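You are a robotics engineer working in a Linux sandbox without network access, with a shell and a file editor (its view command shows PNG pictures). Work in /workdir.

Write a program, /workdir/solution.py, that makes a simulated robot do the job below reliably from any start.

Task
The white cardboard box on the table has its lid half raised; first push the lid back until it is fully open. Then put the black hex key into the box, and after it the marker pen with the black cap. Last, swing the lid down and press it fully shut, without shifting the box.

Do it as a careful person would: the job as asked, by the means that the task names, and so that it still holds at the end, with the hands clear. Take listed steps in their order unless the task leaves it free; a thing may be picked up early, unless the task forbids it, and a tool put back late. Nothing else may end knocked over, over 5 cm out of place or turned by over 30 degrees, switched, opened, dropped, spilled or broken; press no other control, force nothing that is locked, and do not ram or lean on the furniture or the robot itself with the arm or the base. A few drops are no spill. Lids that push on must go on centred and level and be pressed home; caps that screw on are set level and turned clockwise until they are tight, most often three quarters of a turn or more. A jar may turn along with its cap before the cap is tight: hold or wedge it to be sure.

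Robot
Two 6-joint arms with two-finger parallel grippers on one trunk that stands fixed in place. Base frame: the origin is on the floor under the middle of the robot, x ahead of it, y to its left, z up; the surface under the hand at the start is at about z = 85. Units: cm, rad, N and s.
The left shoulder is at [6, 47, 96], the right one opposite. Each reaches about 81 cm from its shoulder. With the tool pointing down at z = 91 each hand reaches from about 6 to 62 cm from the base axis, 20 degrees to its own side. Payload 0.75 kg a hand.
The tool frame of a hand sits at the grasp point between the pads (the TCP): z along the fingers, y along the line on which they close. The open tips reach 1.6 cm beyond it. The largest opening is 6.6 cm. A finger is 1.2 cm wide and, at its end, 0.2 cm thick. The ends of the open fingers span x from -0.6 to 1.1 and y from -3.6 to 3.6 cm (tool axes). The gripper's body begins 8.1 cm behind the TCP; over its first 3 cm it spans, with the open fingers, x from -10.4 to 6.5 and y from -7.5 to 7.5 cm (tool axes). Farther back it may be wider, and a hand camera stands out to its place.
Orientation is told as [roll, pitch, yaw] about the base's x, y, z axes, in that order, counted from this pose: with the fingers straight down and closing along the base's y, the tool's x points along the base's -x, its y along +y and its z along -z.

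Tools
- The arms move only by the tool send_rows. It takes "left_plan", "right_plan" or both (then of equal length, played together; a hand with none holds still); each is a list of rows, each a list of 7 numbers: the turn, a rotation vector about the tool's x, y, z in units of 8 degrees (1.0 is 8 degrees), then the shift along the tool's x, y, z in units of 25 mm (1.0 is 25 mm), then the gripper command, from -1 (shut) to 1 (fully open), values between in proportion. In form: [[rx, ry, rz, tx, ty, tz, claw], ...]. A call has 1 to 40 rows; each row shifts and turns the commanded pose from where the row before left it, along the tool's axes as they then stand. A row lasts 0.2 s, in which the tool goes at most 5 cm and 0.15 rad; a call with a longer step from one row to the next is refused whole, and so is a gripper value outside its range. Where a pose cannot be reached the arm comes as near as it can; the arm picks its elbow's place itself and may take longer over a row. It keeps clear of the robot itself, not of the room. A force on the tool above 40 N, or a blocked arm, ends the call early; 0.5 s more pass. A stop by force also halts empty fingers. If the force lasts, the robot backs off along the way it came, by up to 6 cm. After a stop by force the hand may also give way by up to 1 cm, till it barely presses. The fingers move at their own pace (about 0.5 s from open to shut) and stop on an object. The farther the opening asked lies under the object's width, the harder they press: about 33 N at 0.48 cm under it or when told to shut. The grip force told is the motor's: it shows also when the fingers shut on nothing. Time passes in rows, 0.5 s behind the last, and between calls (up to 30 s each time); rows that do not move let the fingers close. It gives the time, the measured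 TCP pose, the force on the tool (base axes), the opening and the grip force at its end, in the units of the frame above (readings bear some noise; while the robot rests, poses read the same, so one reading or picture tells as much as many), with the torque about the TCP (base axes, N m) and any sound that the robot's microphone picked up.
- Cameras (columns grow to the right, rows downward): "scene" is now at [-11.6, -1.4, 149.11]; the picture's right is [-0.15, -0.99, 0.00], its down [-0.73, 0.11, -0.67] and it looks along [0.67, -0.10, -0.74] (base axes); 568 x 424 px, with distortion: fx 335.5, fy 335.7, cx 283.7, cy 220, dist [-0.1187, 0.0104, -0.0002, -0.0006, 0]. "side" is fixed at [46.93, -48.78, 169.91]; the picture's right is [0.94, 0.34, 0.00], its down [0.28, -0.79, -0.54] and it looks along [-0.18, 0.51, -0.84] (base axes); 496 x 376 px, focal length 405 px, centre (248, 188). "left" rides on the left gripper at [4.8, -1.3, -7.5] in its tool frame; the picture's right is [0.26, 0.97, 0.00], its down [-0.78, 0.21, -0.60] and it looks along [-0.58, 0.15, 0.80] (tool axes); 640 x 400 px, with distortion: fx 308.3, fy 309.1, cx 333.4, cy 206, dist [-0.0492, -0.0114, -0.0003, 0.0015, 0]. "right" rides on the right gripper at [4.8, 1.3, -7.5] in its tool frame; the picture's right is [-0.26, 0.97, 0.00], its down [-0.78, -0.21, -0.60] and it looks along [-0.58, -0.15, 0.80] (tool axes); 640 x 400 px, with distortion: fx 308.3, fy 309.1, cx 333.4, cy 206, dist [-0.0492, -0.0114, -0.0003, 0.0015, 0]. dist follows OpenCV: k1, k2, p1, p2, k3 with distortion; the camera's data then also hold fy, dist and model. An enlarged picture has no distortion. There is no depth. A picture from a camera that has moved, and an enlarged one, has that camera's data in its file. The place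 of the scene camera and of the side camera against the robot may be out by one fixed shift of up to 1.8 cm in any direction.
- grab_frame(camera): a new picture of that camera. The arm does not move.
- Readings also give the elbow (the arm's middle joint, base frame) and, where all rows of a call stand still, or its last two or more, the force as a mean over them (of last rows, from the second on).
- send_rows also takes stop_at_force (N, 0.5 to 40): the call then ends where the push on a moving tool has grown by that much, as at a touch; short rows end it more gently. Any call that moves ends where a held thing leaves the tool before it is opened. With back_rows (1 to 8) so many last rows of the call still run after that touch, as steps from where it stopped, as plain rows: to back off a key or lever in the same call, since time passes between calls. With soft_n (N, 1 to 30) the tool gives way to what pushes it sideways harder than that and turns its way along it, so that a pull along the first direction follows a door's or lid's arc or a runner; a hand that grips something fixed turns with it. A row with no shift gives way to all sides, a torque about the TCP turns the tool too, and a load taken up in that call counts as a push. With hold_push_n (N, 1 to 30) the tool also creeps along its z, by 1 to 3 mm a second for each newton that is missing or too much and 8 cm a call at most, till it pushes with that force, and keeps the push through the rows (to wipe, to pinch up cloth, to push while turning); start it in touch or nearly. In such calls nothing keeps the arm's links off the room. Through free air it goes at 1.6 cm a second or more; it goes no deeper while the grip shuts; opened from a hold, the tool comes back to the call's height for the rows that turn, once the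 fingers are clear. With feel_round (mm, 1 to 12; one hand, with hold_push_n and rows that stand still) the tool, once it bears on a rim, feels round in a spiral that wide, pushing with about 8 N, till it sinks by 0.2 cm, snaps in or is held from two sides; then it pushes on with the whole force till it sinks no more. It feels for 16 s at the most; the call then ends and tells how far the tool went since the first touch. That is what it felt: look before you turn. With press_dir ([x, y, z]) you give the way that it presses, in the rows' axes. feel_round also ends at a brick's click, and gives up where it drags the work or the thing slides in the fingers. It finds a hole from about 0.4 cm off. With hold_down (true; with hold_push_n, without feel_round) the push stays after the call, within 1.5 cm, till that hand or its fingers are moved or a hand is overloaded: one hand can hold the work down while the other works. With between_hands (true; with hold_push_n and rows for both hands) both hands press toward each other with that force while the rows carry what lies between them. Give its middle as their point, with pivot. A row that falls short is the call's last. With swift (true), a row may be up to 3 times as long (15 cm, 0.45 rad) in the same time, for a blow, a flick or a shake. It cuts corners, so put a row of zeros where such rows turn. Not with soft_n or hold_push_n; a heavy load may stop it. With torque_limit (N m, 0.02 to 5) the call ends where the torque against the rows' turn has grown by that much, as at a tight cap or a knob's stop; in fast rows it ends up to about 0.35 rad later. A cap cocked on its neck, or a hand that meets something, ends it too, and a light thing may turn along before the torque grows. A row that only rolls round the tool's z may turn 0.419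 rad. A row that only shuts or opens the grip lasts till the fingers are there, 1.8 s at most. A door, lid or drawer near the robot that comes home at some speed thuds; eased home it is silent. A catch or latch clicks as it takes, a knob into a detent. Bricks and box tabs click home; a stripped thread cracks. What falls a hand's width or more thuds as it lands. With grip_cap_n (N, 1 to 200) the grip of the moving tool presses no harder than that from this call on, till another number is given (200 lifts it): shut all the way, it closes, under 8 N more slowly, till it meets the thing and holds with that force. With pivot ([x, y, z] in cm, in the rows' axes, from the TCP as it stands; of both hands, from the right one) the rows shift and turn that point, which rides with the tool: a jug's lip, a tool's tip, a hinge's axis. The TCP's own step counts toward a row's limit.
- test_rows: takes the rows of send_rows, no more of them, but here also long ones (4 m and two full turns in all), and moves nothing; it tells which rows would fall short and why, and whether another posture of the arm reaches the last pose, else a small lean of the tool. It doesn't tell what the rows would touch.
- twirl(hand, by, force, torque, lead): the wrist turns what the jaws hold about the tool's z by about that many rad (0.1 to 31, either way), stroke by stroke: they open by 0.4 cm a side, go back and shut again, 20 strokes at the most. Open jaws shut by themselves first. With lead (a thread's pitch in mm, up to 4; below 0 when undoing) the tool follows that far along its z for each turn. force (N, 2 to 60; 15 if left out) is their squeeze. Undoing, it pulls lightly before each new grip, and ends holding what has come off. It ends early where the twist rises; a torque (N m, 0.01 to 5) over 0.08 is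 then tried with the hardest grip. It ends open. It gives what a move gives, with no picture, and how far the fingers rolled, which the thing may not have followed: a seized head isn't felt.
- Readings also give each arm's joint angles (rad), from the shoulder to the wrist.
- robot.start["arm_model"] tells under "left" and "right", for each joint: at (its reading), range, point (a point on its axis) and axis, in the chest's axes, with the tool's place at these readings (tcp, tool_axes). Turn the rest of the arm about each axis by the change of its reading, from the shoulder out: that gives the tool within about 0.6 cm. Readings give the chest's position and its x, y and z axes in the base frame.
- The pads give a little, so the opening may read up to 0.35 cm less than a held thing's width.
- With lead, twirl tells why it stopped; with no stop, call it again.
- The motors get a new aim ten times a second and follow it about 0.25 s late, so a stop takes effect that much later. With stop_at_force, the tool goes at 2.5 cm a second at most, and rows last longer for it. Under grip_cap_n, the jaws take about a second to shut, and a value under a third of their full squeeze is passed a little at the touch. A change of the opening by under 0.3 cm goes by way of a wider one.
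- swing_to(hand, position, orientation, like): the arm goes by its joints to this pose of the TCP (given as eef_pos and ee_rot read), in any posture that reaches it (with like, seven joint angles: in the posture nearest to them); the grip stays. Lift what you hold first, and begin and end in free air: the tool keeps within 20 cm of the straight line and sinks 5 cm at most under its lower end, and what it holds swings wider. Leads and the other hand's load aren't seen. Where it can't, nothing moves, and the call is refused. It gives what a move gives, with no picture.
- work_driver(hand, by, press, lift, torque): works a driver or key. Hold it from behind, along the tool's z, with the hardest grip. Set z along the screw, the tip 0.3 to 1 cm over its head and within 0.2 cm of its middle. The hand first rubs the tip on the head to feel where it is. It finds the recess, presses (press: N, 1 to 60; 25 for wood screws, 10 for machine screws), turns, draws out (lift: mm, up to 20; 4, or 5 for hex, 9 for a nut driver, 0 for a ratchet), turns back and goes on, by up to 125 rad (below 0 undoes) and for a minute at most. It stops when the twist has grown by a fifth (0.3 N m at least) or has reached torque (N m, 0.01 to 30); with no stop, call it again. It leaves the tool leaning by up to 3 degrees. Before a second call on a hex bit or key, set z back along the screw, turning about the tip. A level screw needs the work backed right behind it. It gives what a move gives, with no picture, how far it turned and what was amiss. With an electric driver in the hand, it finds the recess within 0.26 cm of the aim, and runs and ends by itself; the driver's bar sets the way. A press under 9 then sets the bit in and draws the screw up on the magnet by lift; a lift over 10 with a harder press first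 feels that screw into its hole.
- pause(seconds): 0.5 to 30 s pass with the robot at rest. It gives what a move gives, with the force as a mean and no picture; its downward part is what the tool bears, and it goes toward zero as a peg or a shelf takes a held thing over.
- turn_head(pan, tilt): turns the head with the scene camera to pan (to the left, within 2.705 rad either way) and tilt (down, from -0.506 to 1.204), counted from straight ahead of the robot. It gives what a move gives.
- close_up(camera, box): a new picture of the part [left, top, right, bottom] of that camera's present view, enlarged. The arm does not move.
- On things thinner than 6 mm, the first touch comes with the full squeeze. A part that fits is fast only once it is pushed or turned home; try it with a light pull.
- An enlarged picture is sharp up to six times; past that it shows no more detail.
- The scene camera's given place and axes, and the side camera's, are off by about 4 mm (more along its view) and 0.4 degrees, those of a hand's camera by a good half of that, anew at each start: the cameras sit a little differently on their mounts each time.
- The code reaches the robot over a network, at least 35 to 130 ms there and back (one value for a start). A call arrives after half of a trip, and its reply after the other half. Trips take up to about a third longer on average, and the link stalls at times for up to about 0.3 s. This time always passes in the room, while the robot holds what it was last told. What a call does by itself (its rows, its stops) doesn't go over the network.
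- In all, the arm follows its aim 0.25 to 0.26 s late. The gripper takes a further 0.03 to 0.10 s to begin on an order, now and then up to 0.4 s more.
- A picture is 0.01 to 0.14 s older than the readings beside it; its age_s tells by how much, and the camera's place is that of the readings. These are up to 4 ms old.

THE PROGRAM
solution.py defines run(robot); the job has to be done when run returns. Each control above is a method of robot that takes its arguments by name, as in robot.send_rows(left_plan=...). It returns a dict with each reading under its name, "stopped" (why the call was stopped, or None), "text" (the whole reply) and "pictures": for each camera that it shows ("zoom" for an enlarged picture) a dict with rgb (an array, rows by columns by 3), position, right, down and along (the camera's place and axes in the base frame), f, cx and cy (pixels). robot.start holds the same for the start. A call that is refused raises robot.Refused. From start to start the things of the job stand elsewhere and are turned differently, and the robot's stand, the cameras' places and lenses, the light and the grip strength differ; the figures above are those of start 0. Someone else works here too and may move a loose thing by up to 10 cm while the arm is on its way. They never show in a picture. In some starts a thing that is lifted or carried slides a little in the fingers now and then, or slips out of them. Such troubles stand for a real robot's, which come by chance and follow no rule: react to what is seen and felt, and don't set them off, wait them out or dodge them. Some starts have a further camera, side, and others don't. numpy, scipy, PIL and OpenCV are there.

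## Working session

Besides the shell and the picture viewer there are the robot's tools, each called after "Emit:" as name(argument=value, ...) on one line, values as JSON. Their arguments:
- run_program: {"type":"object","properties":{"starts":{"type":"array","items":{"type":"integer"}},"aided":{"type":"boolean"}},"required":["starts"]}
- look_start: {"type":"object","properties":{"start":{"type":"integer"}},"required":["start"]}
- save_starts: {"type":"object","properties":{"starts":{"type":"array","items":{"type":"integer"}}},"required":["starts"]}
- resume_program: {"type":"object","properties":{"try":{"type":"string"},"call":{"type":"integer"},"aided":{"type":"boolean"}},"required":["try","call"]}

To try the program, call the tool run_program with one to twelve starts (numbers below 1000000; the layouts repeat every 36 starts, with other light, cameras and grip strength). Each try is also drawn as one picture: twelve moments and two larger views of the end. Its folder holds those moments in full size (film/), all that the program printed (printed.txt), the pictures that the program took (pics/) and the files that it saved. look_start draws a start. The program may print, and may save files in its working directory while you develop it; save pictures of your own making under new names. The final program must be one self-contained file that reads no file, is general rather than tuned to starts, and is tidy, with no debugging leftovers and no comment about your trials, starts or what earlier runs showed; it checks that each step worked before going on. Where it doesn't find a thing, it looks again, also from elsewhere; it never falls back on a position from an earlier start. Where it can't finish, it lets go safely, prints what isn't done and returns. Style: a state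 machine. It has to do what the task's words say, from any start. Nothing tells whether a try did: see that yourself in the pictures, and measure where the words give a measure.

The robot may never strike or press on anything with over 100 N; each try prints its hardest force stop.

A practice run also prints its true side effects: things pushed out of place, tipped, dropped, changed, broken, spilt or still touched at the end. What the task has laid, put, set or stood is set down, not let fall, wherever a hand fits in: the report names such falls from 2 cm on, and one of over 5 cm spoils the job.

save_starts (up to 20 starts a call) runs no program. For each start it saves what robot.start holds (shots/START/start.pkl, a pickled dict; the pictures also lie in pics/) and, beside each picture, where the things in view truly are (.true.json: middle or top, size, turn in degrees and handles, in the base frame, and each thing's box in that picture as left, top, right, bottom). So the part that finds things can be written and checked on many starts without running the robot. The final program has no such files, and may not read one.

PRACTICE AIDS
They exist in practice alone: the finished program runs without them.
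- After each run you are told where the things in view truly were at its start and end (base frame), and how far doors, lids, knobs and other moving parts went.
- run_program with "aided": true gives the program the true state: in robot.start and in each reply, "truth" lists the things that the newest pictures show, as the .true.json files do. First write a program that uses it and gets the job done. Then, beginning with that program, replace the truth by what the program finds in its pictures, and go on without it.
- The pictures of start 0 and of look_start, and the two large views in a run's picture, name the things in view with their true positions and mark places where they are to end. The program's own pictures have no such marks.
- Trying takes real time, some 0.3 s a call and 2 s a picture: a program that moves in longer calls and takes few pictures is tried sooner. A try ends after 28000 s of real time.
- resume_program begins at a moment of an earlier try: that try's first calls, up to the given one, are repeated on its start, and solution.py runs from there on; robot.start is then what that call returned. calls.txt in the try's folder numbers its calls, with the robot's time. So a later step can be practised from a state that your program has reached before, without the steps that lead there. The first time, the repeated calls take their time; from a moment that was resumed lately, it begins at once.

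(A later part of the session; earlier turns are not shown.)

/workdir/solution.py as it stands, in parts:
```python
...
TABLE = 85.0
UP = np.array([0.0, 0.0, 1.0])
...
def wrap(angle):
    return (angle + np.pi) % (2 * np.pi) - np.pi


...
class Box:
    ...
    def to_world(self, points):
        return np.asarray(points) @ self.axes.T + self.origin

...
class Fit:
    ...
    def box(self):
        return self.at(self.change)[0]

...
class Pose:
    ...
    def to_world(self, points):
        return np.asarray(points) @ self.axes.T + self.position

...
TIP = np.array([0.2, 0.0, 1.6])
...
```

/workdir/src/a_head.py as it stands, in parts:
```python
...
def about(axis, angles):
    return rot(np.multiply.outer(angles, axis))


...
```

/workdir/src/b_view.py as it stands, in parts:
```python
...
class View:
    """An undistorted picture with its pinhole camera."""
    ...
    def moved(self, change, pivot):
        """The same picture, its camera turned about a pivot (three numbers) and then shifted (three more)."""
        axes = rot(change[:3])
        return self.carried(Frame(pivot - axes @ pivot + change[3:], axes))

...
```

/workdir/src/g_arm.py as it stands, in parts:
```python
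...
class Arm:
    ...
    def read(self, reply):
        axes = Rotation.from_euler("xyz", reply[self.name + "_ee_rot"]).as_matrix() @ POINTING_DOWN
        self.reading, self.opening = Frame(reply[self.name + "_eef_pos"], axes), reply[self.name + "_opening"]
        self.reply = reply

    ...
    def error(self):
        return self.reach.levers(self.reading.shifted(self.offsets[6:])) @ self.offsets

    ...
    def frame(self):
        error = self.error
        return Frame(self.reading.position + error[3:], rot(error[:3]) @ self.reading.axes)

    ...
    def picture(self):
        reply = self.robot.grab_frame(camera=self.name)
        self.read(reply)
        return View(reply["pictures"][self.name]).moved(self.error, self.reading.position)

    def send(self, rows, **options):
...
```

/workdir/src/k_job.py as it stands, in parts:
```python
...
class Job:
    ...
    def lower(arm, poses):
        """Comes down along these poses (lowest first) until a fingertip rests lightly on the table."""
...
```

```bash
cd /workdir && cat dev.py t3.py t4.py tab.py mont.py par.sh; cat o1.txt o2.txt; ps aux | grep python | head
```

```text
import json,cv2,numpy as np,glob,pickle,time,os,sys
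for _f in sorted(glob.glob('/workdir/src/*.py')): exec(compile(open(_f).read(),_f,'exec'))
from mont import *
from tab import truth
np.set_printoptions(precision=2,suppress=True,linewidth=180)
def load(f):
    p=json.load(open(f.replace('.png','.json'))); p['rgb']=cv2.imread(f)[...,::-1]; return p
def start(s): return pickle.load(open(f'/workdir/shots/{s}/start.pkl','rb'))
def true_box(s):
    T=truth(s if os.path.exists(f'shots/{s}') else s%36); b=T['toy box'][0]
    return Box(*b['centre'][:2],np.radians(b['yaw']),np.radians(74.9))
def draw(v,b,k=1,crop=False):
    im=cv2.resize(v.rgb[...,::-1],None,fx=k,fy=k,interpolation=cv2.INTER_CUBIC)
    P,D=b.outline(0.7); h=b.hides(P,b.to_local(v.position)); px=v.project(b.to_world(P[~h]))*k+(k-1)/2
    for p in px: cv2.circle(im,tuple(np.rint(np.clip(p,-9e3,9e3)).astype(int)),1,(0,0,255),-1)
    if crop:
        c=px.mean(0).astype(int); im=im[max(0,c[1]-crop):c[1]+crop,max(0,c[0]-crop):c[0]+crop]
    return im
class Fake:
    def __init__(self,s): self.start=start(s)
from dev import *
def tthing(kind,T):
    t=T[kind.name][0]; yaw=np.radians(t['yaw']); c=np.array(t['centre'])-about(UP,yaw)@(0,1.55*(kind is KEY),0)
    return Thing(kind,c[0],c[1],yaw,1)
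def setup(s):
    """bench with true places; clutter from the truth of the car and ramps"""
    r=Fake(s); v=View(r.start['pictures']['scene']); T=truth(s); box=true_box(s)
    f=Fit(Evidence(v),box,[0,0,0,.05,.003,.003,.003,1.5,1.5,.3]).search((3,2,1),400).refine((3,2,1.5,1.2,1,1)); v=f.view
    things={k:tthing(k,T) for k in (KEY,PEN)}
    arms=[Arm(r,h) for h in ('left','right')]
    # paint the unparked hands out of the picture
    m=np.zeros(v.valid.shape,bool)
    for a in arms:
        c,rad=a.reach.filled(a.frame,hand_balls(6.6)); m|=v.cover(c,rad+1.6)
    m&=grow(v.rgb.max(2)<70,3)
    v=copy.copy(v); good=shrink(bare_table(v,box,np.zeros_like(m)),2)
    blue=(v.rgb[...,2].astype(int)-v.rgb[...,0]>70)
    w=cv2.GaussianBlur(good.astype(np.float32),(0,0),25)[...,None]; fill=cv2.GaussianBlur(v.rgb*good[...,None].astype(np.float32),(0,0),25)/(w+1e-6)
    v.rgb=np.where((m&~blue)[...,None],fill,v.rgb).astype(np.uint8)
    b=Bench(v,box,things)
    for a in arms: a.looks=1
    return b,arms
if __name__=='__main__':
  for s in map(int,sys.argv[1:]):
    b,arms=setup(s); d=np.radians; line=f'{s}: '
    for lid,ends in ((75,[150]),(150,[65]),(65,[0])):
        b.box=b.box.with_lid(d(lid)); t0=time.time(); st=plan_stroke(b,arms,[d(e) for e in ends])
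        p=st.path(); _,_,sl=st._poses(st.numbers[None],8)
        line+=f'{st.arm.name[0]}{"FS"[st.opening==0]} c{st.cost:.2f} sl{sl[0]:.1f} r{st.arm.reach.slack(tool_frame(p)).min():.1f} ln{length(p[:,4:]).max():.1f} {time.time()-t0:.0f}s | '
    print(line,flush=True)
from t3 import *
for s in map(int,sys.argv[1:]):
    b,arms=setup(s); d=np.radians
    j=Job.__new__(Job); j.arms=arms; j.bench=b; j.tries=Counter(); line=f'{s}: '
    for kind in (KEY,PEN):
        b.box=b.box.with_lid(d(75)); t0=time.time(); th=b.things[kind]
        h=j.lid_would_hinder(th); j.opened=not h
        if not h: b.box=b.box.with_lid(d(150))
        line+=('H ' if h else '')
        for k in range(3):
            try: c=j.plan_carry(th,arms)
            except Trouble as e: line+='FAIL '+str([(p.arm.name[0],p.onward is None,round(p.cost,1)) for p in j.plans]); break
            g=c.grip
            line+=f'{c.arm.name[0]} c{c.cost:.1f} g{np.round(g[:3],1)}'.replace('  ',' ').replace(' ]',']').replace('[ ','[')
            if c.onward is None:
                fall=(tool_frame(c.put[0])@grip_frame(kind,g).inverse()).to_world(th.core)[:,2].mean()-85.15-kind.radius
                gap=b.room(*c.arm.reach.filled(tool_frame(c.put),hand_balls(release_opening(kind))),Box.OPEN,kind).min()
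                line+=f' fall{fall:.1f} gap{gap:.1f}'; break
            line+=f'->{np.round(c.spot.frame.position[:2]).astype(int)} '; th=c.spot; b.note(kind,th); j.tries[kind]+=1; j.opened=True; b.box=b.box.with_lid(d(150))
        line+=f' {time.time()-t0:.0f}s | '; b.note(kind,None)
    print(line,flush=True)
import pickle,json,glob,os,sys
import numpy as np
def truth(s):
    T={}
    for f in glob.glob(f'shots/{s}/pics/*.true.json'):
        for t in json.load(open(f))['things']:
            T.setdefault(t['name'],[])
            if not any(t['centre']==u['centre'] for u in T[t['name']]): T[t['name']].append(t)
    return T
if __name__=='__main__':
  for s in sorted(int(x) for x in os.listdir('shots')):
    d=pickle.load(open(f'shots/{s}/start.pkl','rb'))
    T=truth(s)
    b=T['toy box'][0]; l=T['box lid'][0]; k=T.get('hex key',[None])[0]; m=T.get('marker pen',[None])[0]
    f=lambda t: (t['centre'],t['yaw'],t['size']) if t else None
    print(s,list(d['pictures']).count('side'),'box',f(b),'lid',l['now'],l['shut_open'],'key',f(k),'pen',f(m),[ (c['centre'],c['yaw']) for c in T.get('toy car',[]) if c['centre'][1]<30], sorted(set(T)-{'toy box','box lid','hex key','marker pen','toy car','car roof','front left wheel','front right wheel','rear left wheel','rear right wheel'}))
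import sys,cv2,numpy as np
def mont(files,out,cols=4,scale=1.0,labels=None):
    ims=[]
    for i,f in enumerate(files):
        im=cv2.imread(f) if isinstance(f,str) else f
        if im is None: im=np.zeros((100,100,3),np.uint8)
        im=cv2.resize(im,None,fx=scale,fy=scale,interpolation=cv2.INTER_AREA if scale<1 else cv2.INTER_CUBIC)
        if labels: cv2.putText(im,str(labels[i]),(5,20),0,0.7,(0,0,255),2)
        ims.append(im)
    h=max(i.shape[0] for i in ims); w=max(i.shape[1] for i in ims)
    rows=(len(ims)+cols-1)//cols
    M=np.zeros((rows*h,cols*w,3),np.uint8)
    for i,im in enumerate(ims):
        M[i//cols*h:i//cols*h+im.shape[0],i%cols*w:i%cols*w+im.shape[1]]=im
    cv2.imwrite(out,M)
#!/bin/bash
export OMP_NUM_THREADS=1 OPENBLAS_NUM_THREADS=1
s=$1; shift; a=(); b=(); i=0
for x in "$@"; do if (( i%2 )); then b+=($x); else a+=($x); fi; i=$((i+1)); done
python $s ${a[@]} > o1.txt 2>e1.txt & python $s ${b[@]} > o2.txt 2>e2.txt; wait
sort -n -s o1.txt o2.txt; tail -5 e1.txt; cmp -s e1.txt e2.txt || tail -5 e2.txt
0: r c1.4 g[0.5 0.1 0.] fall1.4 gap1.2 2s | r c0.9 g[0.4 -0.1 0.]->[30 -5] l c0.8 g[0.7 0.1 -0.1] fall0.8 gap1.3 6s | 
2: FAIL [('l', True, np.float64(21.2)), ('l', False, np.float64(38.4)), ('r', False, np.float64(14.2))] 5s | FAIL [('r', False, np.float64(13.9))] 2s | 
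4: FAIL [('l', True, np.float64(19.2)), ('r', True, np.float64(12.8)), ('l', False, np.float64(21.4)), ('r', False, np.float64(13.0))] 6s | r c2.6 g[-0.5 0.3 -0.1]->[39 -4] l c1.7 g[0.9 -0.3 0.] fall1.1 gap1.1 9s | 
6: FAIL [('l', True, np.float64(15.6)), ('r', True, np.float64(15.1)), ('l', False, np.float64(14.8)), ('r', False, np.float64(31.5))] 6s | r c1.7 g[0.3 -0.4 0.1] fall1.1 gap0.8 4s | 
8: r c5.2 g[-2. -0.6 -0.2] fall2.1 gap0.5 4s | r c4.2 g[0.9 0.5 -0.2] fall2.6 gap0.7 4s | 
10: H l c3.1 g[2.3 0.6 0.1]->[41 16] l c1.5 g[0.8 -0.2 -0.1] fall1.3 gap1.1 7s | r c3.8 g[-2.2 -0.6 0.3]->[42 13] l c1.8 g[-2.6 -0.4 0.1] fall1.2 gap1.1 10s | 
12: FAIL [('l', True, np.float64(18.6)), ('r', True, np.float64(13.4)), ('l', False, np.float64(36.4)), ('r', False, np.float64(15.7))] 7s | FAIL [('r', True, np.float64(13.9)), ('r', False, np.float64(19.8))] 4s | 
14: l c1.6 g[0.8 0.4 0.] fall1.3 gap1.3 7s | r c5.4 g[-1.8 -0.4 -0.3] fall2.4 gap0.5 3s | 
16: r c0.9 g[1.2 0.1 0.] fall0.8 gap1.1 2s | r c0.9 g[0.9 0.2 0.] fall0.8 gap1.1 1s | 
18: r c1.2 g[1.5 0.1 0.] fall0.9 gap1.1 1s | r c1.5 g[0.8 0.3 -0.] fall1.3 gap1.0 1s | 
20: H FAIL [('r', False, np.float64(14.2))] 3s | r c3.9 g[-0.1 -0.3 -0.4] fall2.1 gap0.8 4s | 
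22: r c2.2 g[1.2 0.1 -0.1] fall1.6 gap0.9 3s | r c2.9 g[0.7 0.3 -0.1] fall1.8 gap0.7 3s | 
24: r c0.8 g[-1. -0.3 -0.]->[35  3] l c0.5 g[0.2 -0.1 -0.] fall0.8 gap1.3 5s | r c1.3 g[0.9 0.2 -0.1]->[36  1] l c0.6 g[0.2 0.1 0.1] fall0.9 gap1.3 3s | 
26: l c0.5 g[-0.4 -0.1 0.] fall0.8 gap1.5 3s | r c0.6 g[0.3 -0.1 -0.]->[32 -1] l c0.6 g[0.4 0.1 0.1] fall0.8 gap1.2 6s | 
28: r c2.3 g[-1. -0.5 -0.] fall1.5 gap0.9 4s | r c3.1 g[-2.9 -0.5 0.2] fall1.4 gap0.9 4s | 
30: l c1.2 g[1.2 0.2 -0.1] fall1.0 gap1.3 3s | r c0.9 g[-0.1 0. -0.]->[30 -2] l c0.7 g[0.2 -0.  0.1] fall0.9 gap1.3 7s | 
32: r c1.1 g[-1. -0.2 -0.] fall1.1 gap1.1 3s | r c2.1 g[-3. -0.2 0.1] fall1.1 gap1.1 3s | 
34: l c3.0 g[-2.3 -0.1 0.2] fall0.9 gap1.1 6s | r c3.5 g[-2.9 0.4 -0.1] fall2.2 gap0.7 3s | 
1: l c1.1 g[2.3 0.2 0.] fall1.0 gap1.3 1s | r c1.1 g[-0.2 -0.1 0.]->[32 -3] l c1.0 g[-0.6 -0.1 0.1] fall0.8 gap1.1 3s | 
3: FAIL [('r', True, np.float64(13.2)), ('r', False, np.float64(18.6))] 4s | FAIL [('r', True, np.float64(13.5)), ('r', False, np.float64(16.6))] 4s | 
5: l c3.7 g[-2.8 -0.6 -0.2] fall1.6 gap1.0 5s | FAIL [('r', False, np.float64(14.8))] 2s | 
7: FAIL [('l', True, np.float64(15.8)), ('r', True, np.float64(13.5)), ('l', False, np.float64(31.1)), ('r', False, np.float64(18.6))] 6s | FAIL [('r', True, np.float64(14.4)), ('r', False, np.float64(18.4))] 3s | 
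9: l c2.3 g[-0.7 -0.3 -0.2] fall1.1 gap1.5 7s | r c1.0 g[0.4 0.1 -0.]->[34 -2] l c0.9 g[-0.7 -0.  0.1] fall0.8 gap1.1 6s | 
11: FAIL [('r', True, np.float64(22.8)), ('r', False, np.float64(20.5))] 4s | FAIL [('r', True, np.float64(23.9)), ('r', False, np.float64(19.2))] 3s | 
13: r c2.4 g[0.4 0.3 0.1] fall1.8 gap1.0 4s | r c2.9 g[-2.3 -0.3 -0.1] fall1.6 gap0.7 3s | 
15: r c3.4 g[0.8 -0.4 0.1] fall2.2 gap0.7 7s | r c3.7 g[-0.2 -0.3 0.2] fall2.3 gap0.7 3s | 
17: l c2.1 g[-2.1 -0.4 -0.2] fall1.1 gap1.4 7s | r c2.1 g[0.9 0.2 0.1]->[34 -4] l c1.3 g[-1.2 -0.1 0.1] fall1.0 gap1.3 6s | 
19: r c1.7 g[-0.4 0.2 -0.] fall1.4 gap1.0 4s | r c2.2 g[0.6 -0.3 0.1] fall1.5 gap0.8 4s | 
21: r c1.4 g[-2.3 -0.4 0.] fall1.0 gap1.1 2s | r c2.0 g[0.8 0.5 0.2] fall1.4 gap1.1 4s | 
23: l c2.3 g[2.3 0.4 -0.1] fall1.4 gap1.2 7s | r c2.3 g[0.2 0. 0.1]->[39 -2] l c1.6 g[-0.9 -0.2 0.1] fall1.0 gap1.2 5s | 
25: r c0.9 g[0.7 0.2 0.]->[40  1] l c0.6 g[0.2 -0.1 0.] fall0.7 gap1.3 6s | r c1.2 g[-1.3 -0.2 0.]->[40  1] l c0.7 g[0.6 0.1 -0.1] fall0.9 gap1.3 6s | 
27: r c1.4 g[0.7 -0.1 0.]->[34 -1] l c1.1 g[-0.4 -0.1 -0.] fall1.0 gap1.3 7s | r c2.2 g[-0.8 -0.1 0.3]->[35 -3] l c1.4 g[-0.9 0.1 -0.1] fall0.9 gap1.1 6s | 
29: FAIL [('l', True, np.float64(20.8)), ('l', False, np.float64(36.6)), ('r', False, np.float64(14.5))] 5s | FAIL [('l', True, np.float64(13.9)), ('l', False, np.float64(30.0)), ('r', False, np.float64(14.4))] 5s | 
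31: r c1.4 g[-0.7 -0.3 0.] fall1.2 gap1.1 2s | r c1.7 g[0.9 0.4 0.1] fall1.4 gap1.1 4s | 
33: r c2.4 g[1.8 -0.1 -0.1]->[39 -4] l c1.2 g[0.3 -0.3 -0.] fall1.0 gap1.1 8s | r c1.3 g[0.8 0.1 0.]->[40 -1] l c1.1 g[-1.1 -0.2 0.1] fall1.0 gap1.2 5s | 
35: l c0.6 g[-0.5 -0.2 0.] fall0.8 gap1.4 2s | r c0.6 g[0.4 0.1 0.]->[32  0] l c0.6 g[-0.9 -0.  0.1] fall0.8 gap1.2 3s | 
agent     2631  0.0  0.0   4320  2652 ?        S    22:27   0:00 grep python
```

View /workdir/start0/pics/000_scene.png

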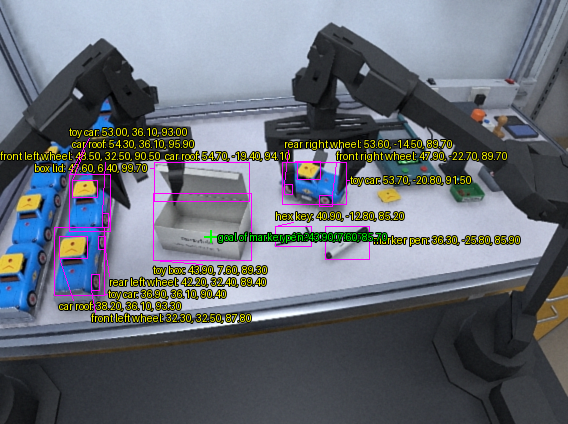

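```bash
cd /workdir && cat > build.py <<'E'
import glob,sys
parts=[open(f).read().strip('\n') for f in sorted(glob.glob('/workdir/src/*.py'))]
txt='\n\n\n'.join(parts)+'\n'
if 'dev' in sys.argv: txt+='\n\n'+open('/workdir/devtail.py').read()
for a in sys.argv[1:]:
    if a.endswith('.py'): txt+='\n\n'+open(a).read()
open('/workdir/solution.py','w').write(txt); compile(txt,'solution.py','exec'); print(len(txt.splitlines()),'lines')
E
cat > devtail.py <<'E'
import time as _time, pickle as _pickle, traceback as _tb, builtins as _bi
np.set_printoptions(precision=2, suppress=True, linewidth=200)
_LOG = []
_S = {'n': 0, 'truth': {}, 'pics': 0, 't': 0, 'cpu': _time.process_time()}
def LOG(*a):
    with open('log.txt', 'a') as f:
        f.write(f"[{_S['n']:3d} {_S['t']:5.0f}s] " + ' '.join(str(x) for x in a) + '\n')
def print(*a):
    LOG('PRINT', *a); _bi.print(*a)
class _Robot:
    def __init__(self, robot):
        self._r, self.start, self.Refused = robot, robot.start, robot.Refused
        self._note(robot.start)
    def _note(self, r):
        for t in r.get('truth') or []:
            if t['name'] in ('toy box', 'box lid', 'hex key', 'marker pen'): _S['truth'][t['name']] = t
        _S['t'] = r.get('time_s', 0)
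    def __getattr__(self, name):
        def call(**k):
            r = getattr(self._r, name)(**k); _S['n'] += 1; self._note(r)
            with open('moves.txt', 'a') as f:
                h = 'left' if 'left_plan' in k or k.get('camera') == 'left' else 'right'
                T = _S['truth']
                f.write(f"{_S['n']} {_S['t']:.1f} {name} {h} rows={len(k.get(h + '_plan', []))} { {a: b for a, b in k.items() if 'plan' not in a and a != 'press_dir'} } p={r.get(h + '_eef_pos')} r={r.get(h + '_ee_rot')} F={r.get(h + '_contact_force')} o={r.get(h + '_opening')} g={r.get(h + '_gripper_force')} stop={r.get('stopped')} lid={T.get('box lid', {}).get('now')} box={T.get('toy box', {}).get('centre')}\n")
                extra = [l for l in r['text'].split('\n') if any(w in l.lower() for w in ('sound', 'click', 'thud', 'heard', 'short', 'slid', 'left the'))]
                if extra: f.write('      ' + ' | '.join(extra)[:400] + '\n'); LOG('TEXT', ' | '.join(extra)[:200])
            return r
        return call
def _tbox(box):
    T = _S['truth']
    s = f"box {box.origin[:2]} yaw {np.degrees(box.yaw):.1f} lid {np.degrees(box.lid):.1f}"
    if 'toy box' in T:
        s += f" | err {box.origin[:2] - T['toy box']['centre'][:2]} {np.degrees(wrap(box.yaw - np.radians(T['toy box']['yaw']))):.1f} true lid {T.get('box lid', {}).get('now')}"
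    return s
def _tthing(th):
    if th is None: return 'None'
    s = f"{th.kind.name} {th.frame.position[:2]} yaw {np.degrees(th.yaw):.0f} side {th.side} sc {getattr(th, 'score', 0):.2f}"
    t = _S['truth'].get(th.kind.name)
    if t:
        yaw = np.radians(t['yaw']); c = np.array(t['centre']) - about(UP, yaw) @ (0, 1.55 * (th.kind is KEY) * th.side, 0)
        s += f" | err {th.frame.position[:2] - c[:2]} {np.degrees(wrap(th.yaw - yaw)):.0f} z {t['centre'][2]}"
    return s
def _wrap(owner, name, after=None, before=None):
    old = owner[name] if isinstance(owner, dict) else getattr(owner, name)
    def new(*a, **k):
        t0 = _time.process_time()
        if before: LOG(name, before(*a, **k))
        r = old(*a, **k)
        if after: LOG('  ' + name, after(r, *a, **k), f'({_time.process_time() - t0:.1f}s)')
        return r
    if isinstance(owner, dict): owner[name] = new
    else: setattr(owner, name, new)
def _dump(job, tag):
    b = job.bench
    if b is None: return
    arms = [{k: v for k, v in a.__dict__.items() if k in ('name', 'offsets', 'doubt', 'looks', 'claw', 'load', 'opening')} | {'reading': (a.reading.position, a.reading.axes)} for a in job.arms]
    v = b.view
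    _pickle.dump({'view': {k: x for k, x in v.__dict__.items() if k != 'source'}, 'box': (*b.box.origin[:2], b.box.yaw, b.box.lid), 'arms': arms,
                  'things': {k.name: (*t.frame.position[:2], t.yaw, t.side) for k, t in b.things.items()}, 'truth': _S['truth']}, open(f"bench_{_S['n']:03d}.pkl", 'wb'))
for _n in ('start', 'survey', 'search', 'open_lid', 'fetch', 'set_down', 'close_lid', 'recover', 'finish'):
    _wrap(Job, _n, before=lambda job: '=' * 10 + f" cpu {_time.process_time() - _S['cpu']:.0f}")
_wrap(Job, 'next_action', before=lambda job: (_dump(job, ''), ' ; '.join(_tthing(t) for t in job.bench.things.values()))[1])
_wrap(Lookout, 'measure_box', after=lambda r, s, rough: f"{_tbox(r) if r else 'None rough ' + _tbox(rough)} q {s.fit.quality:.2f} cam {s.fit.change[4:]}")
_wrap(Lookout, 'find', after=lambda r, *a: _tthing(r))
_wrap(Job, 'look_for', after=lambda r, *a, **k: _tthing(r))
_wrap(Arm, 'learn', after=lambda r, a, c, cov: f"{a.name} saw {np.degrees(c[:3])} {c[3:]} sd {np.degrees(np.sqrt(np.diag(cov))[:3])} {np.sqrt(np.diag(cov))[3:]} total {np.degrees(a.error[:3])} {a.error[3:]}")
_wrap(Job, 'calibrate', after=lambda r, j, *a: f"q {j.fit.quality:.2f} seen {j.fit.seen:.2f}")
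_wrap(Job, 'plan_carry', after=lambda r, j, *a: f"{r.arm.name} cost {r.cost:.2f} grip {r.grip} relay {r.onward is not None} spot {r.spot.frame.position[:2]} all {[(p.arm.name[0], p.onward is None, round(float(p.cost), 1)) for p in j.plans]}")
_g = globals()
_wrap(_g, 'plan_stroke', after=lambda r, *a: 'None' if r is None else f"{r.arm.name} to {np.degrees(r.end):.0f} cost {r.cost:.2f} open {r.opening} n {r.numbers}")
_wrap(_g, 'plan_route', after=lambda r, b, a, g: f"{a.name} cost {r[1]:.2f} to {g}")
_wrap(_g, 'plan_look', after=lambda r, b, a, *x: f"{a.name} cost {r[1]:.2f}")
_wrap(_g, 'replan', after=lambda r, *x: f"cost {r.cost:.2f} grip {r.grip}")
_wrap(Arm, 'settle', after=lambda r, a, *x: f"off {r:.2f}")
_wrap(Arm, 'press_down', before=lambda a, *x: f"{a.pose}", after=lambda r, a, *x: f"{a.pose} tipz {(a.frame.to_world(TIP[None]))[0, 2] - TABLE:.2f} F {a.reply[a.name + '_contact_force']}")
_wrap(Arm, 'grip', after=lambda r, a, o: f"{o} -> {a.opening}")
def run(robot):
    try:
        Job(_Robot(robot)).run()
    except Exception:
        LOG(_tb.format_exc()); raise
E
python build.py dev
```

```text
1762 lines
```

Emit:
run_program(starts=[16], aided=true)

```text
start 16: the program crashed; ended at 26 s after 19 calls; force stops 0; side effects: none; picture: runs/010_start16/film.png
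truly, at the start (base frame, cm): box lid middle [46.9, -0.8, 99.7], turned to 74.9 degrees (shut 0.0, open 150.0); hex key middle [45.0, -20.5, 85.2], turned 109.0 degrees; toy box middle [48.6, -4.3, 89.3], turned 26.0 degrees; marker pen middle [40.3, -41.4, 85.9], turned 175.0 degrees; front right wheel middle [52.9, -27.7, 89.7], turned to 0.0 degrees (shut 0.0, open 360.0); front left wheel middle [37.3, 27.5, 87.8], turned to 0.1 degrees (shut 0.0, open 360.0); car roof middle [59.7, -24.4, 94.1], turned -35.0 degrees; car roof middle [43.2, 31.1, 93.3], turned -90.0 degrees; roof screw middle [60.1, -23.8, 94.2], turned -35.0 degrees; rear right wheel middle [58.6, -19.5, 89.7], turned to 0.0 degrees (shut 0.0, open 360.0); toy car middle [58.7, -25.8, 91.5], turned -35.0 degrees; toy car middle [41.9, 31.1, 90.4], turned -90.0 degrees; rear left wheel middle [47.2, 27.4, 89.4], turned to 0.1 degrees (shut 0.0, open 360.0); front left wheel middle [58.9, -31.9, 89.7], turned to 0.0 degrees (shut 0.0, open 360.0); front left wheel middle [53.5, 27.5, 90.5], turned to 0.3 degrees (shut 0.0, open 360.0); rear left wheel middle [64.6, -23.7, 89.7], turned to 0.0 degrees (shut 0.0, open 360.0)
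truly, at the end (base frame, cm): box lid middle [46.9, -0.8, 99.7], turned to 74.9 degrees (shut 0.0, open 150.0); hex key middle [45.0, -20.5, 85.2], turned 109.0 degrees; toy box middle [48.6, -4.3, 89.3], turned 26.0 degrees; marker pen middle [40.3, -41.4, 85.9], turned 175.0 degrees; front right wheel middle [52.9, -27.7, 89.7], turned to 0.0 degrees (shut 0.0, open 360.0); car roof middle [59.7, -24.4, 94.1], turned -35.0 degrees; roof screw middle [60.1, -23.8, 94.2], turned -35.0 degrees; rear right wheel middle [58.6, -19.5, 89.7], turned to 0.0 degrees (shut 0.0, open 360.0); car roof middle [40.4, 44.9, 93.3], turned -91.0 degrees; bonnet screw middle [56.8, -28.5, 92.3], turned -35.0 degrees; toy car middle [58.7, -25.8, 91.5], turned -35.0 degrees; toy car middle [39.1, 44.9, 90.4], turned -91.0 degrees; front left wheel middle [34.4, 41.3, 87.8], turned to 0.1 degrees (shut 0.0, open 360.0); front left wheel middle [58.9, -31.9, 89.7], turned to 0.0 degrees (shut 0.0, open 360.0); rear left wheel middle [64.6, -23.7, 89.7], turned to 0.0 degrees (shut 0.0, open 360.0); car roof middle [43.2, 31.1, 93.3], turned -90.0 degrees
truly, parts that move: box lid turns from 0 (shut) to 150 (open) degrees: 74.9 at the start, 74.9 to 74.9 on the way, 74.9 at the end; front right wheel turns from 0 (shut) to 360 (open) degrees: 0 at the start, 0 to 0 on the way, 0 at the end; front left wheel turns from 0 (shut) to 360 (open) degrees: 0.1 at the start, 0.1 to 0.1 on the way, 0.1 at the end; rear right wheel turns from 0 (shut) to 360 (open) degrees: 0 at the start, 0 to 0 on the way, 0 at the end; rear left wheel turns from 0 (shut) to 360 (open) degrees: 0.1 at the start, 0.1 to 0.1 on the way, 0.1 at the end; front left wheel turns from 0 (shut) to 360 (open) degrees: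 0 at the start, 0 to 0 on the way, 0 at the end; front left wheel turns from 0 (shut) to 360 (open) degrees: 0.3 at the start, 0.3 to 0.3 on the way, 0.3 at the end; rear left wheel turns from 0 (shut) to 360 (open) degrees: 0 at the start, 0 to 0 on the way, 0 at the end
Traceback (most recent call last):
  File "solution.py", line 1760, in run
    Job(_Robot(robot)).run()
    ~~~~~~~~~~~~~~~~~~~~~~^^
  File "solution.py", line 1355, in run
    state = steps[state]()
  File "solution.py", line 1729, in new
    r = old(*a, **k)
  File "solution.py", line 1543, in open_lid
    return self.push_lid([Box.OPEN] + [(lid + Box.OPEN) / 2] * int(lid < np.radians(120)))
           ~~~~~~~~~~~~~^^^^^^^^^^^^^^^^^^^^^^^^^^^^^^^^^^^^^^^^^^^^^^^^^^^^^^^^^^^^^^^^^^
  File "solution.py", line 1522, in push_lid
    self.calibrate(arm, path[len(path) // 2])
    ~~~~~~~~~~~~~~^^^^^^^^^^^^^^^^^^^^^^^^^^^
  File "solution.py", line 1729, in new
    r = old(*a, **k)
  File "solution.py", line 1406, in calibrate
    fit = Fit(Evidence(arm.picture(), box), box, [0, 0, 0, 0.03, *arm.uncertainty()], arm.frame.position)
                       ~~~~~~~~~~~^^
  File "solution.py", line 919, in picture
    self.read(reply)
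    ~~~~~~~~~^^^^^^^
  File "solution.py", line 879, in read
    axes = Rotation.from_euler("xyz", reply[self.name + "_ee_rot"]).as_matrix() @ POINTING_DOWN
                                      ~~~~~^^^^^^^^^^^^^^^^^^^^^^^
KeyError: 'right_ee_rot'
```

```bash
cd /workdir && python - <<'E'
import re
p='src/g_arm.py'; s=open(p).read()
s=s.replace('''        reply = self.robot.grab_frame(camera=self.name)
        self.read(reply)
        return View(reply["pictures"][self.name]).moved(self.error, self.reading.position)
''','''        picture = self.robot.grab_frame(camera=self.name)["pictures"][self.name]
        return View(picture).moved(self.error, self.reading.position)
''')
open(p,'w').write(s)
p='devtail.py'; s=open(p).read()
s=s.replace("_S['t'] = r.get('time_s', 0)","_S['t'] = r.get('time_s', _S['t'])")
open(p,'w').write(s)
E
python build.py dev; cat runs/010_start16/log.txt | head -20; ls runs/010_start16 runs/010_start16/pics
```

```text
1761 lines
[  0     0s] start ========== cpu 0
[  8    11s] survey ========== cpu 0
[ 10     0s]   measure_box box [49.99 -3.82] yaw 25.7 lid 74.9 | err [1.39 0.48] -0.3 true lid 74.9 q 0.83 cam [ 0.   -0.   -0.   -0.   -0.   -0.05] (0.2s)
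[ 11     0s]   find hex key [ 47.56 -19.64] yaw 109 side 1 sc 1.00 | err [1.09 0.35] -0 z 85.2 (1.8s)
[ 12     0s]   find marker pen [ 41.28 -41.29] yaw 173 side 1 sc 1.00 | err [0.98 0.11] -2 z 85.9 (1.1s)
[ 12     0s] next_action hex key [ 47.56 -19.64] yaw 109 side 1 sc 1.00 | err [1.09 0.35] -0 z 85.2 ; marker pen [ 41.28 -41.29] yaw 173 side 1 sc 1.00 | err [0.98 0.11] -2 z 85.9
[ 12     0s] open_lid ========== cpu 5
[ 12     0s]   plan_stroke right to 150 cost 0.32 open 0.0 n [ 2.31  0.06  0.53 -8.6   7.58  0.02  0.    0.02  0.27] (1.2s)
[ 12     0s]   plan_look right cost 0.71 (0.1s)
[ 12     0s]   plan_route right cost 0.44 to [ 39.2  -14.01 106.43   1.1    0.03   0.03] (0.2s)
[ 17    24s]   grip 6.6 -> 6.6 (0.0s)
[ 19     0s] Traceback (most recent call last):
  File "solution.py", line 1760, in run
    Job(_Robot(robot)).run()
    ~~~~~~~~~~~~~~~~~~~~~~^^
  File "solution.py", line 1355, in run
    state = steps[state]()
  File "solution.py", line 1729, in new
    r = old(*a, **k)
  File "solution.py", line 1543, in open_lid
runs/010_start16:
bench_012.pkl
calls.txt
film
film.png
log.txt
moves.txt
pics
printed.txt
solution.py

runs/010_start16/pics:
000_left.json
000_left.png
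000_right.json
000_right.png
000_scene.json
000_scene.png
000_side.json
000_side.png
011_scene.json
011_scene.png
012_zoom.json
012_zoom.png
013_zoom.json
013_zoom.png
014_zoom.json
014_zoom.png
022_scene.json
022_scene.png
023_right.json
023_right.png
```

Emit:
run_program(starts=[16], aided=true)

```text
start 16: the program ran to its end; ended at 352 s after 246 calls; force stops 0; side effects: none; picture: runs/011_start16/film.png
truly, at the start (base frame, cm): box lid middle [46.9, -0.8, 99.7], turned to 74.9 degrees (shut 0.0, open 150.0); hex key middle [45.0, -20.5, 85.2], turned 109.0 degrees; toy box middle [48.6, -4.3, 89.3], turned 26.0 degrees; marker pen middle [40.3, -41.4, 85.9], turned 175.0 degrees; front right wheel middle [52.9, -27.7, 89.7], turned to 0.0 degrees (shut 0.0, open 360.0); front left wheel middle [37.3, 27.5, 87.8], turned to 0.1 degrees (shut 0.0, open 360.0); car roof middle [59.7, -24.4, 94.1], turned -35.0 degrees; car roof middle [43.2, 31.1, 93.3], turned -90.0 degrees; roof screw middle [60.1, -23.8, 94.2], turned -35.0 degrees; rear right wheel middle [58.6, -19.5, 89.7], turned to 0.0 degrees (shut 0.0, open 360.0); toy car middle [58.7, -25.8, 91.5], turned -35.0 degrees; toy car middle [41.9, 31.1, 90.4], turned -90.0 degrees; rear left wheel middle [47.2, 27.4, 89.4], turned to 0.1 degrees (shut 0.0, open 360.0); front left wheel middle [58.9, -31.9, 89.7], turned to 0.0 degrees (shut 0.0, open 360.0); front left wheel middle [53.5, 27.5, 90.5], turned to 0.3 degrees (shut 0.0, open 360.0); rear left wheel middle [64.6, -23.7, 89.7], turned to 0.0 degrees (shut 0.0, open 360.0)
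truly, at the end (base frame, cm): box lid middle [43.8, 5.5, 96.9], turned to 150.0 degrees (shut 0.0, open 150.0); hex key middle [48.5, -6.8, 85.6], turned -167.0 degrees; toy box middle [48.6, -4.3, 89.3], turned 26.0 degrees; marker pen middle [40.3, -41.4, 85.9], turned 175.0 degrees; car roof middle [40.4, 44.9, 93.3], turned -91.0 degrees; toy car middle [39.1, 44.9, 90.4], turned -91.0 degrees; front left wheel middle [34.4, 41.3, 87.8], turned to 0.1 degrees (shut 0.0, open 360.0); car roof middle [43.2, 31.1, 93.3], turned -90.0 degrees; rear left wheel middle [44.3, 41.2, 89.4], turned to 0.1 degrees (shut 0.0, open 360.0); toy car middle [41.9, 31.1, 90.4], turned -90.0 degrees; front left wheel middle [50.6, 41.1, 90.5], turned to 0.3 degrees (shut 0.0, open 360.0); car roof middle [56.5, 44.7, 95.9], turned -91.0 degrees; front left wheel middle [37.3, 27.5, 87.8], turned to 0.1 degrees (shut 0.0, open 360.0); toy car middle [55.2, 44.7, 93.0], turned -91.0 degrees; rear left wheel middle [47.2, 27.4, 89.4], turned to 0.1 degrees (shut 0.0, open 360.0); car roof middle [59.3, 31.1, 95.9], turned -90.0 degrees
truly, parts that move: box lid turns from 0 (shut) to 150 (open) degrees: 74.9 at the start, 74.9 to 150 on the way, 150 at the end; front right wheel turns from 0 (shut) to 360 (open) degrees: 0 at the start, 0 to 0 on the way, 0 at the end; front left wheel turns from 0 (shut) to 360 (open) degrees: 0.1 at the start, 0.1 to 0.1 on the way, 0.1 at the end; rear right wheel turns from 0 (shut) to 360 (open) degrees: 0 at the start, 0 to 0 on the way, 0 at the end; rear left wheel turns from 0 (shut) to 360 (open) degrees: 0.1 at the start, 0.1 to 0.1 on the way, 0.1 at the end; front left wheel turns from 0 (shut) to 360 (open) degrees: 0 at the start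, 0 to 0 on the way, 0 at the end; front left wheel turns from 0 (shut) to 360 (open) degrees: 0.3 at the start, 0.3 to 0.3 on the way, 0.3 at the end; rear left wheel turns from 0 (shut) to 360 (open) degrees: 0 at the start, 0 to 0 on the way, 0 at the end
FETCH: the fingers missed the hex key
FETCH: no way found to carry the hex key
FETCH: no way found to carry the hex key
FETCH: no way found to carry the hex key
FETCH: no way found to carry the hex key
FETCH: no way found to carry the hex key
FETCH: no way found to carry the hex key
FETCH: no way found to carry the hex key
FETCH: no way found to carry the hex key
FETCH: no way found to carry the hex key
FETCH: no way found to carry the hex key
FETCH: no way found to carry the hex key
FETCH: no way found to carry the hex key
Giving up after too many tries at FETCH.
Not done: putting the hex key into the box, putting the marker pen into the box, pressing the lid shut.
```

```bash
cd /workdir && cut -c1-230 runs/011_start16/log.txt | head -110
```

```text
[  0     0s] start ========== cpu 0
[  8    11s] survey ========== cpu 0
[ 10    11s]   measure_box box [50.   -3.82] yaw 25.7 lid 74.9 | err [1.4  0.48] -0.3 true lid 74.9 q 0.83 cam [ 0.   -0.   -0.   -0.   -0.   -0.05] (0.2s)
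[ 11    11s]   find hex key [ 47.69 -19.68] yaw 109 side 1 sc 1.00 | err [1.23 0.32] -0 z 85.2 (1.7s)
[ 12    11s]   find marker pen [ 41.27 -41.25] yaw 173 side 1 sc 1.00 | err [0.97 0.15] -2 z 85.9 (1.1s)
[ 12    11s] next_action hex key [ 47.69 -19.68] yaw 109 side 1 sc 1.00 | err [1.23 0.32] -0 z 85.2 ; marker pen [ 41.27 -41.25] yaw 173 side 1 sc 1.00 | err [0.97 0.15] -2 z 85.9
[ 12    11s] open_lid ========== cpu 5
[ 12    11s]   plan_stroke right to 150 cost 0.32 open 0.0 n [ 2.07  0.16  0.51 -7.27  7.61  0.03 -0.01  0.01 -0.01] (1.4s)
[ 12    11s]   plan_look right cost 0.64 (0.1s)
[ 12    11s]   plan_route right cost 0.53 to [ 47.23 -10.1  110.57   3.22   0.47   0.28] (0.3s)
[ 20    30s]   grip 6.6 -> 6.6 (0.0s)
[ 22    30s]   learn right saw [-4.17 -1.61 -3.68] [ 1.11  0.86 -0.07] sd [0.27 0.27 0.17] [0.11 0.09 0.07] total [-3.85 -1.5  -3.47] [ 1.14  0.79 -0.1 ] (0.0s)
[ 22    30s]   plan_look right cost 0.56 (0.2s)
[ 22    30s]   plan_route right cost 0.11 to [ 42.24 -11.75 112.27   2.22   0.32   0.21] (0.1s)
[ 26    38s]   grip 6.6 -> 6.6 (0.0s)
[ 28    38s]   learn right saw [-0.35  0.91  0.72] [ 0.36 -0.18 -0.1 ] sd [0.22 0.19 0.13] [0.08 0.08 0.09] total [-4.57 -0.9  -3.12] [ 1.43  0.66 -0.34] (0.0s)
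[ 28    38s]   calibrate q 0.70 seen 0.90 (4.9s)
[ 29    42s]   grip 0.0 -> 0.0 (0.0s)
[ 29    42s]   plan_route right cost 0.40 to [ 42.79 -10.22 104.7    2.07   0.16   0.51] (0.1s)
[ 34    47s]   settle off 0.12 (0.0s)
[ 37    52s]   settle off 0.05 (0.0s)
[ 50    68s]   settle off 0.11 (0.0s)
[ 54    74s] survey ========== cpu 13
[ 54    74s]   plan_route right cost 0.65 to [ 27.99 -46.99 115.98   0.     0.     0.  ] (0.3s)
[ 63    83s]   measure_box box [49.97 -3.92] yaw 25.5 lid 150.8 | err [1.37 0.38] -0.5 true lid 150.0 q 0.76 cam [-0. -0.  0.  0.  0.  0.] (0.2s)
[ 64    83s]   find hex key [ 47.61 -19.64] yaw 109 side 1 sc 1.00 | err [1.14 0.35] -0 z 85.2 (1.8s)
[ 65    83s]   find marker pen [ 41.28 -41.29] yaw 174 side 1 sc 1.00 | err [0.98 0.11] -1 z 85.9 (1.0s)
[ 65    83s] next_action hex key [ 47.61 -19.64] yaw 109 side 1 sc 1.00 | err [1.14 0.35] -0 z 85.2 ; marker pen [ 41.28 -41.29] yaw 174 side 1 sc 1.00 | err [0.98 0.11] -1 z 85.9
[ 65    83s] fetch ========== cpu 18
[ 65    83s]   plan_carry right cost 0.92 grip [1.64 0.01 0.03 0.34] relay False spot [48.48 -4.55] all [('r', True, 0.9)] (1.0s)
[ 65    83s]   plan_look right cost 0.78 (0.2s)
[ 65    83s]   plan_route right cost 0.57 to [ 41.92  -4.29 109.45   3.62   0.69   0.15] (0.3s)
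[ 75   105s]   grip 6.6 -> 6.6 (0.0s)
[ 77   105s]   learn right saw [1.38 1.68 0.08] [ 0.27 -0.68 -0.22] sd [0.24 0.22 0.12] [0.08 0.08 0.05] total [-2.56 -1.53 -3.16] [1.84 0.51 0.07] (0.0s)
[ 77   105s]   calibrate q 0.72 seen 0.85 (2.7s)
[ 77   105s]   plan_look right cost 0.18 (0.1s)
[ 77   105s]   plan_route right cost 0.33 to [ 42.6  -20.64  96.48   1.9   -0.02  -0.15] (0.2s)
[ 83   116s]   grip 6.6 -> 6.6 (0.0s)
[ 84   116s]   look_for hex key [ 47.27 -19.6 ] yaw 109 side 1 sc 1.00 | err [0.8  0.39] 0 z 85.2 (0.4s)
[ 84   116s]   replan cost 0.80 grip [ 0.94 -0.03 -0.02  0.36] (1.2s)
[ 85   119s]   grip 2.5 -> 2.5 (0.0s)
[ 85   119s]   plan_route right cost 0.35 to [ 46.17 -19.04  91.13   1.91   0.01   0.03] (0.1s)
[ 89   124s]   settle off 0.19 (0.0s)
[ 91   126s]   settle off 0.05 (0.0s)
[ 92   128s] press_down [ 46.73 -18.63  87.07   1.91   0.01   0.03]
[ 93   130s]   press_down [ 46.83 -18.55  86.65   1.91   0.01   0.03] tipz 0.05 F [1.2, 1.3, 6.5] (0.0s)
[ 94   132s]   grip 1.2 -> 1.26 (0.0s)
[ 94   132s] press_down [ 46.73 -18.62  86.63   1.91   0.01   0.03]
[ 95   133s]   press_down [ 46.71 -18.62  86.64   1.91   0.01   0.03] tipz 0.03 F [5.0, 2.5, 7.9] (0.0s)
[ 96   135s]   grip 0.0 -> 0.0 (0.0s)
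[ 97   136s]   grip 1.2 -> 1.2 (0.0s)
[100   141s] PRINT FETCH: the fingers missed the hex key
[100   141s] recover ========== cpu 23
[100   141s] survey ========== cpu 23
[100   141s]   plan_route right cost 0.56 to [ 27.99 -46.99 115.98   0.     0.     0.  ] (0.2s)
[113   155s]   measure_box box [50.02 -3.9 ] yaw 25.6 lid 150.8 | err [1.42 0.4 ] -0.4 true lid 150.0 q 0.78 cam [-0. -0.  0.  0.  0. -0.] (0.2s)
[114   155s]   find hex key [ 46.14 -24.77] yaw 99 side 1 sc 1.00 | err [1.   0.59] -0 z 85.2 (1.6s)
[115   155s]   find marker pen [ 41.28 -41.24] yaw 174 side 1 sc 1.00 | err [0.98 0.16] -1 z 85.9 (1.0s)
[115   155s] next_action hex key [ 46.14 -24.77] yaw 99 side 1 sc 1.00 | err [1.   0.59] -0 z 85.2 ; marker pen [ 41.28 -41.24] yaw 174 side 1 sc 1.00 | err [0.98 0.16] -1 z 85.9
[115   155s] fetch ========== cpu 28
[115   155s]   plan_carry right cost 1.04 grip [ 1.47  0.24 -0.04  0.71] relay False spot [50.03 -4.11] all [('r', True, 1.0)] (1.0s)
[115   155s]   plan_look right cost 0.93 (0.2s)
[115   155s]   plan_route right cost 0.49 to [ 33.86  -7.29 116.48   0.28   0.19   0.36] (0.2s)
[121   170s]   grip 6.6 -> 6.6 (0.0s)
[123   170s]   learn right saw [-0.05  0.17  0.44] [-0.32  0.16 -0.13] sd [0.27 0.2  0.15] [0.09 0.13 0.08] total [-3.91 -0.3  -2.97] [ 1.59  0.64 -0.67] (0.0s)
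[123   170s]   calibrate q 0.72 seen 0.98 (2.5s)
[123   170s]   plan_look right cost 0.23 (0.1s)
[123   170s]   plan_route right cost 0.35 to [ 41.35 -21.76  96.29  -1.42   0.07  -0.11] (0.2s)
[129   180s]   grip 6.6 -> 6.6 (0.0s)
[130   180s]   look_for hex key [ 45.75 -24.78] yaw 99 side 1 sc 1.00 | err [0.62 0.58] 0 z 85.2 (0.5s)
[130   180s]   replan cost 0.89 grip [ 1.51  0.18 -0.05  0.72] (1.1s)
[131   184s]   grip 2.5 -> 2.5 (0.0s)
[131   184s]   plan_route right cost 0.38 to [ 45.31 -23.31  91.23  -1.42   0.08  -0.17] (0.1s)
[136   189s]   settle off 0.07 (0.0s)
[138   192s]   settle off 0.08 (0.0s)
[139   193s] press_down [ 45.32 -23.34  87.17  -1.41   0.07  -0.17]
[140   195s]   press_down [ 45.44 -23.26  86.76  -1.41   0.07  -0.17] tipz 0.15 F [-1.9, -0.9, 7.1] (0.0s)
[141   197s]   grip 1.2 -> 1.23 (0.0s)
[141   197s] press_down [ 45.43 -23.28  86.73  -1.41   0.07  -0.17]
[142   198s]   press_down [ 45.42 -23.29  86.74  -1.41   0.07  -0.17] tipz 0.13 F [6.5, 4.8, 8.2] (0.0s)
[143   200s]   grip 0.0 -> 0.47 (0.0s)
[146   204s] set_down ========== cpu 33
[146   204s]   plan_route right cost 0.48 to [ 47.18  -5.67 100.77   0.21   0.2    0.2 ] (0.2s)
[155   215s]   settle off 0.27 (0.0s)
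[162   225s]   settle off 0.18 (0.0s)
[163   227s]   grip 1.2 -> 1.17 (0.0s)
[171   237s]   plan_look right cost 0.23 (0.1s)
[171   237s]   plan_route right cost 0.12 to [ 46.04 -11.09 100.79   0.2    0.09   0.11] (0.1s)
[175   242s]   grip 6.6 -> 6.59 (0.0s)
[176   242s]   look_for hex key [49.12 -4.83] yaw 192 side 1 sc 0.93 | err [0.97 0.46] -1 z 85.6 (0.2s)
[176   242s] survey ========== cpu 35
[176   242s]   plan_route right cost 0.53 to [ 27.99 -46.99 115.98   0.     0.     0.  ] (0.3s)
[184   250s]   measure_box box [50.02 -3.9 ] yaw 25.6 lid 150.8 | err [1.42 0.4 ] -0.4 true lid 150.0 q 0.78 cam [-0. -0.  0.  0.  0.  0.] (0.2s)
[186   250s]   find hex key [ 91.81 -76.09] yaw 153 side 1 sc 0.78 | err [ 43.66 -70.8 ] -40 z 85.6 (3.4s)
[187   250s]   find marker pen [ 41.3 -41.3] yaw 173 side 1 sc 1.00 | err [1.  0.1] -2 z 85.9 (1.0s)
[187   250s] next_action hex key [ 91.81 -76.09] yaw 153 side 1 sc 0.78 | err [ 43.66 -70.8 ] -40 z 85.6 ; marker pen [ 41.3 -41.3] yaw 173 side 1 sc 1.00 | err [1.  0.1] -2 z 85.9
[187   250s] fetch ========== cpu 42
[187   250s] PRINT FETCH: no way found to carry the hex key
[187   250s] recover ========== cpu 43
[187   250s] survey ========== cpu 43
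[189   250s]   measure_box box [50.   -3.91] yaw 25.5 lid 150.8 | err [1.4  0.39] -0.5 true lid 150.0 q 0.78 cam [-0. -0.  0.  0.  0.  0.] (0.2s)
[191   250s]   find hex key [ 91.35 -75.99] yaw 154 side 1 sc 0.79 | err [ 43.2 -70.7] -39 z 85.6 (3.7s)
[192   250s]   find marker pen [ 41.32 -41.31] yaw 173 side 1 sc 1.00 | err [1.02 0.09] -2 z 85.9 (1.1s)
[192   250s] next_action hex key [ 91.35 -75.99] yaw 154 side 1 sc 0.79 | err [ 43.2 -70.7] -39 z 85.6 ; marker pen [ 41.32 -41.31] yaw 173 side 1 sc 1.00 | err [1.02 0.09] -2 z 85.9
[192   250s] fetch ========== cpu 49
[192   250s] PRINT FETCH: no way found to carry the hex key
[192   250s] recover ========== cpu 50
[192   250s] survey ========== cpu 50
[194   250s]   measure_box box [50.02 -3.9 ] yaw 25.6 lid 150.8 | err [1.42 0.4 ] -0.4 true lid 150.0 q 0.78 cam [-0. -0.  0.  0.  0.  0.] (0.2s)
[196   250s]   find hex key [ 96.24 -77.68] yaw 344 side -1 sc 0.80 | err [ 47.39 -69.37] 151 z 85.6 (3.9s)
```

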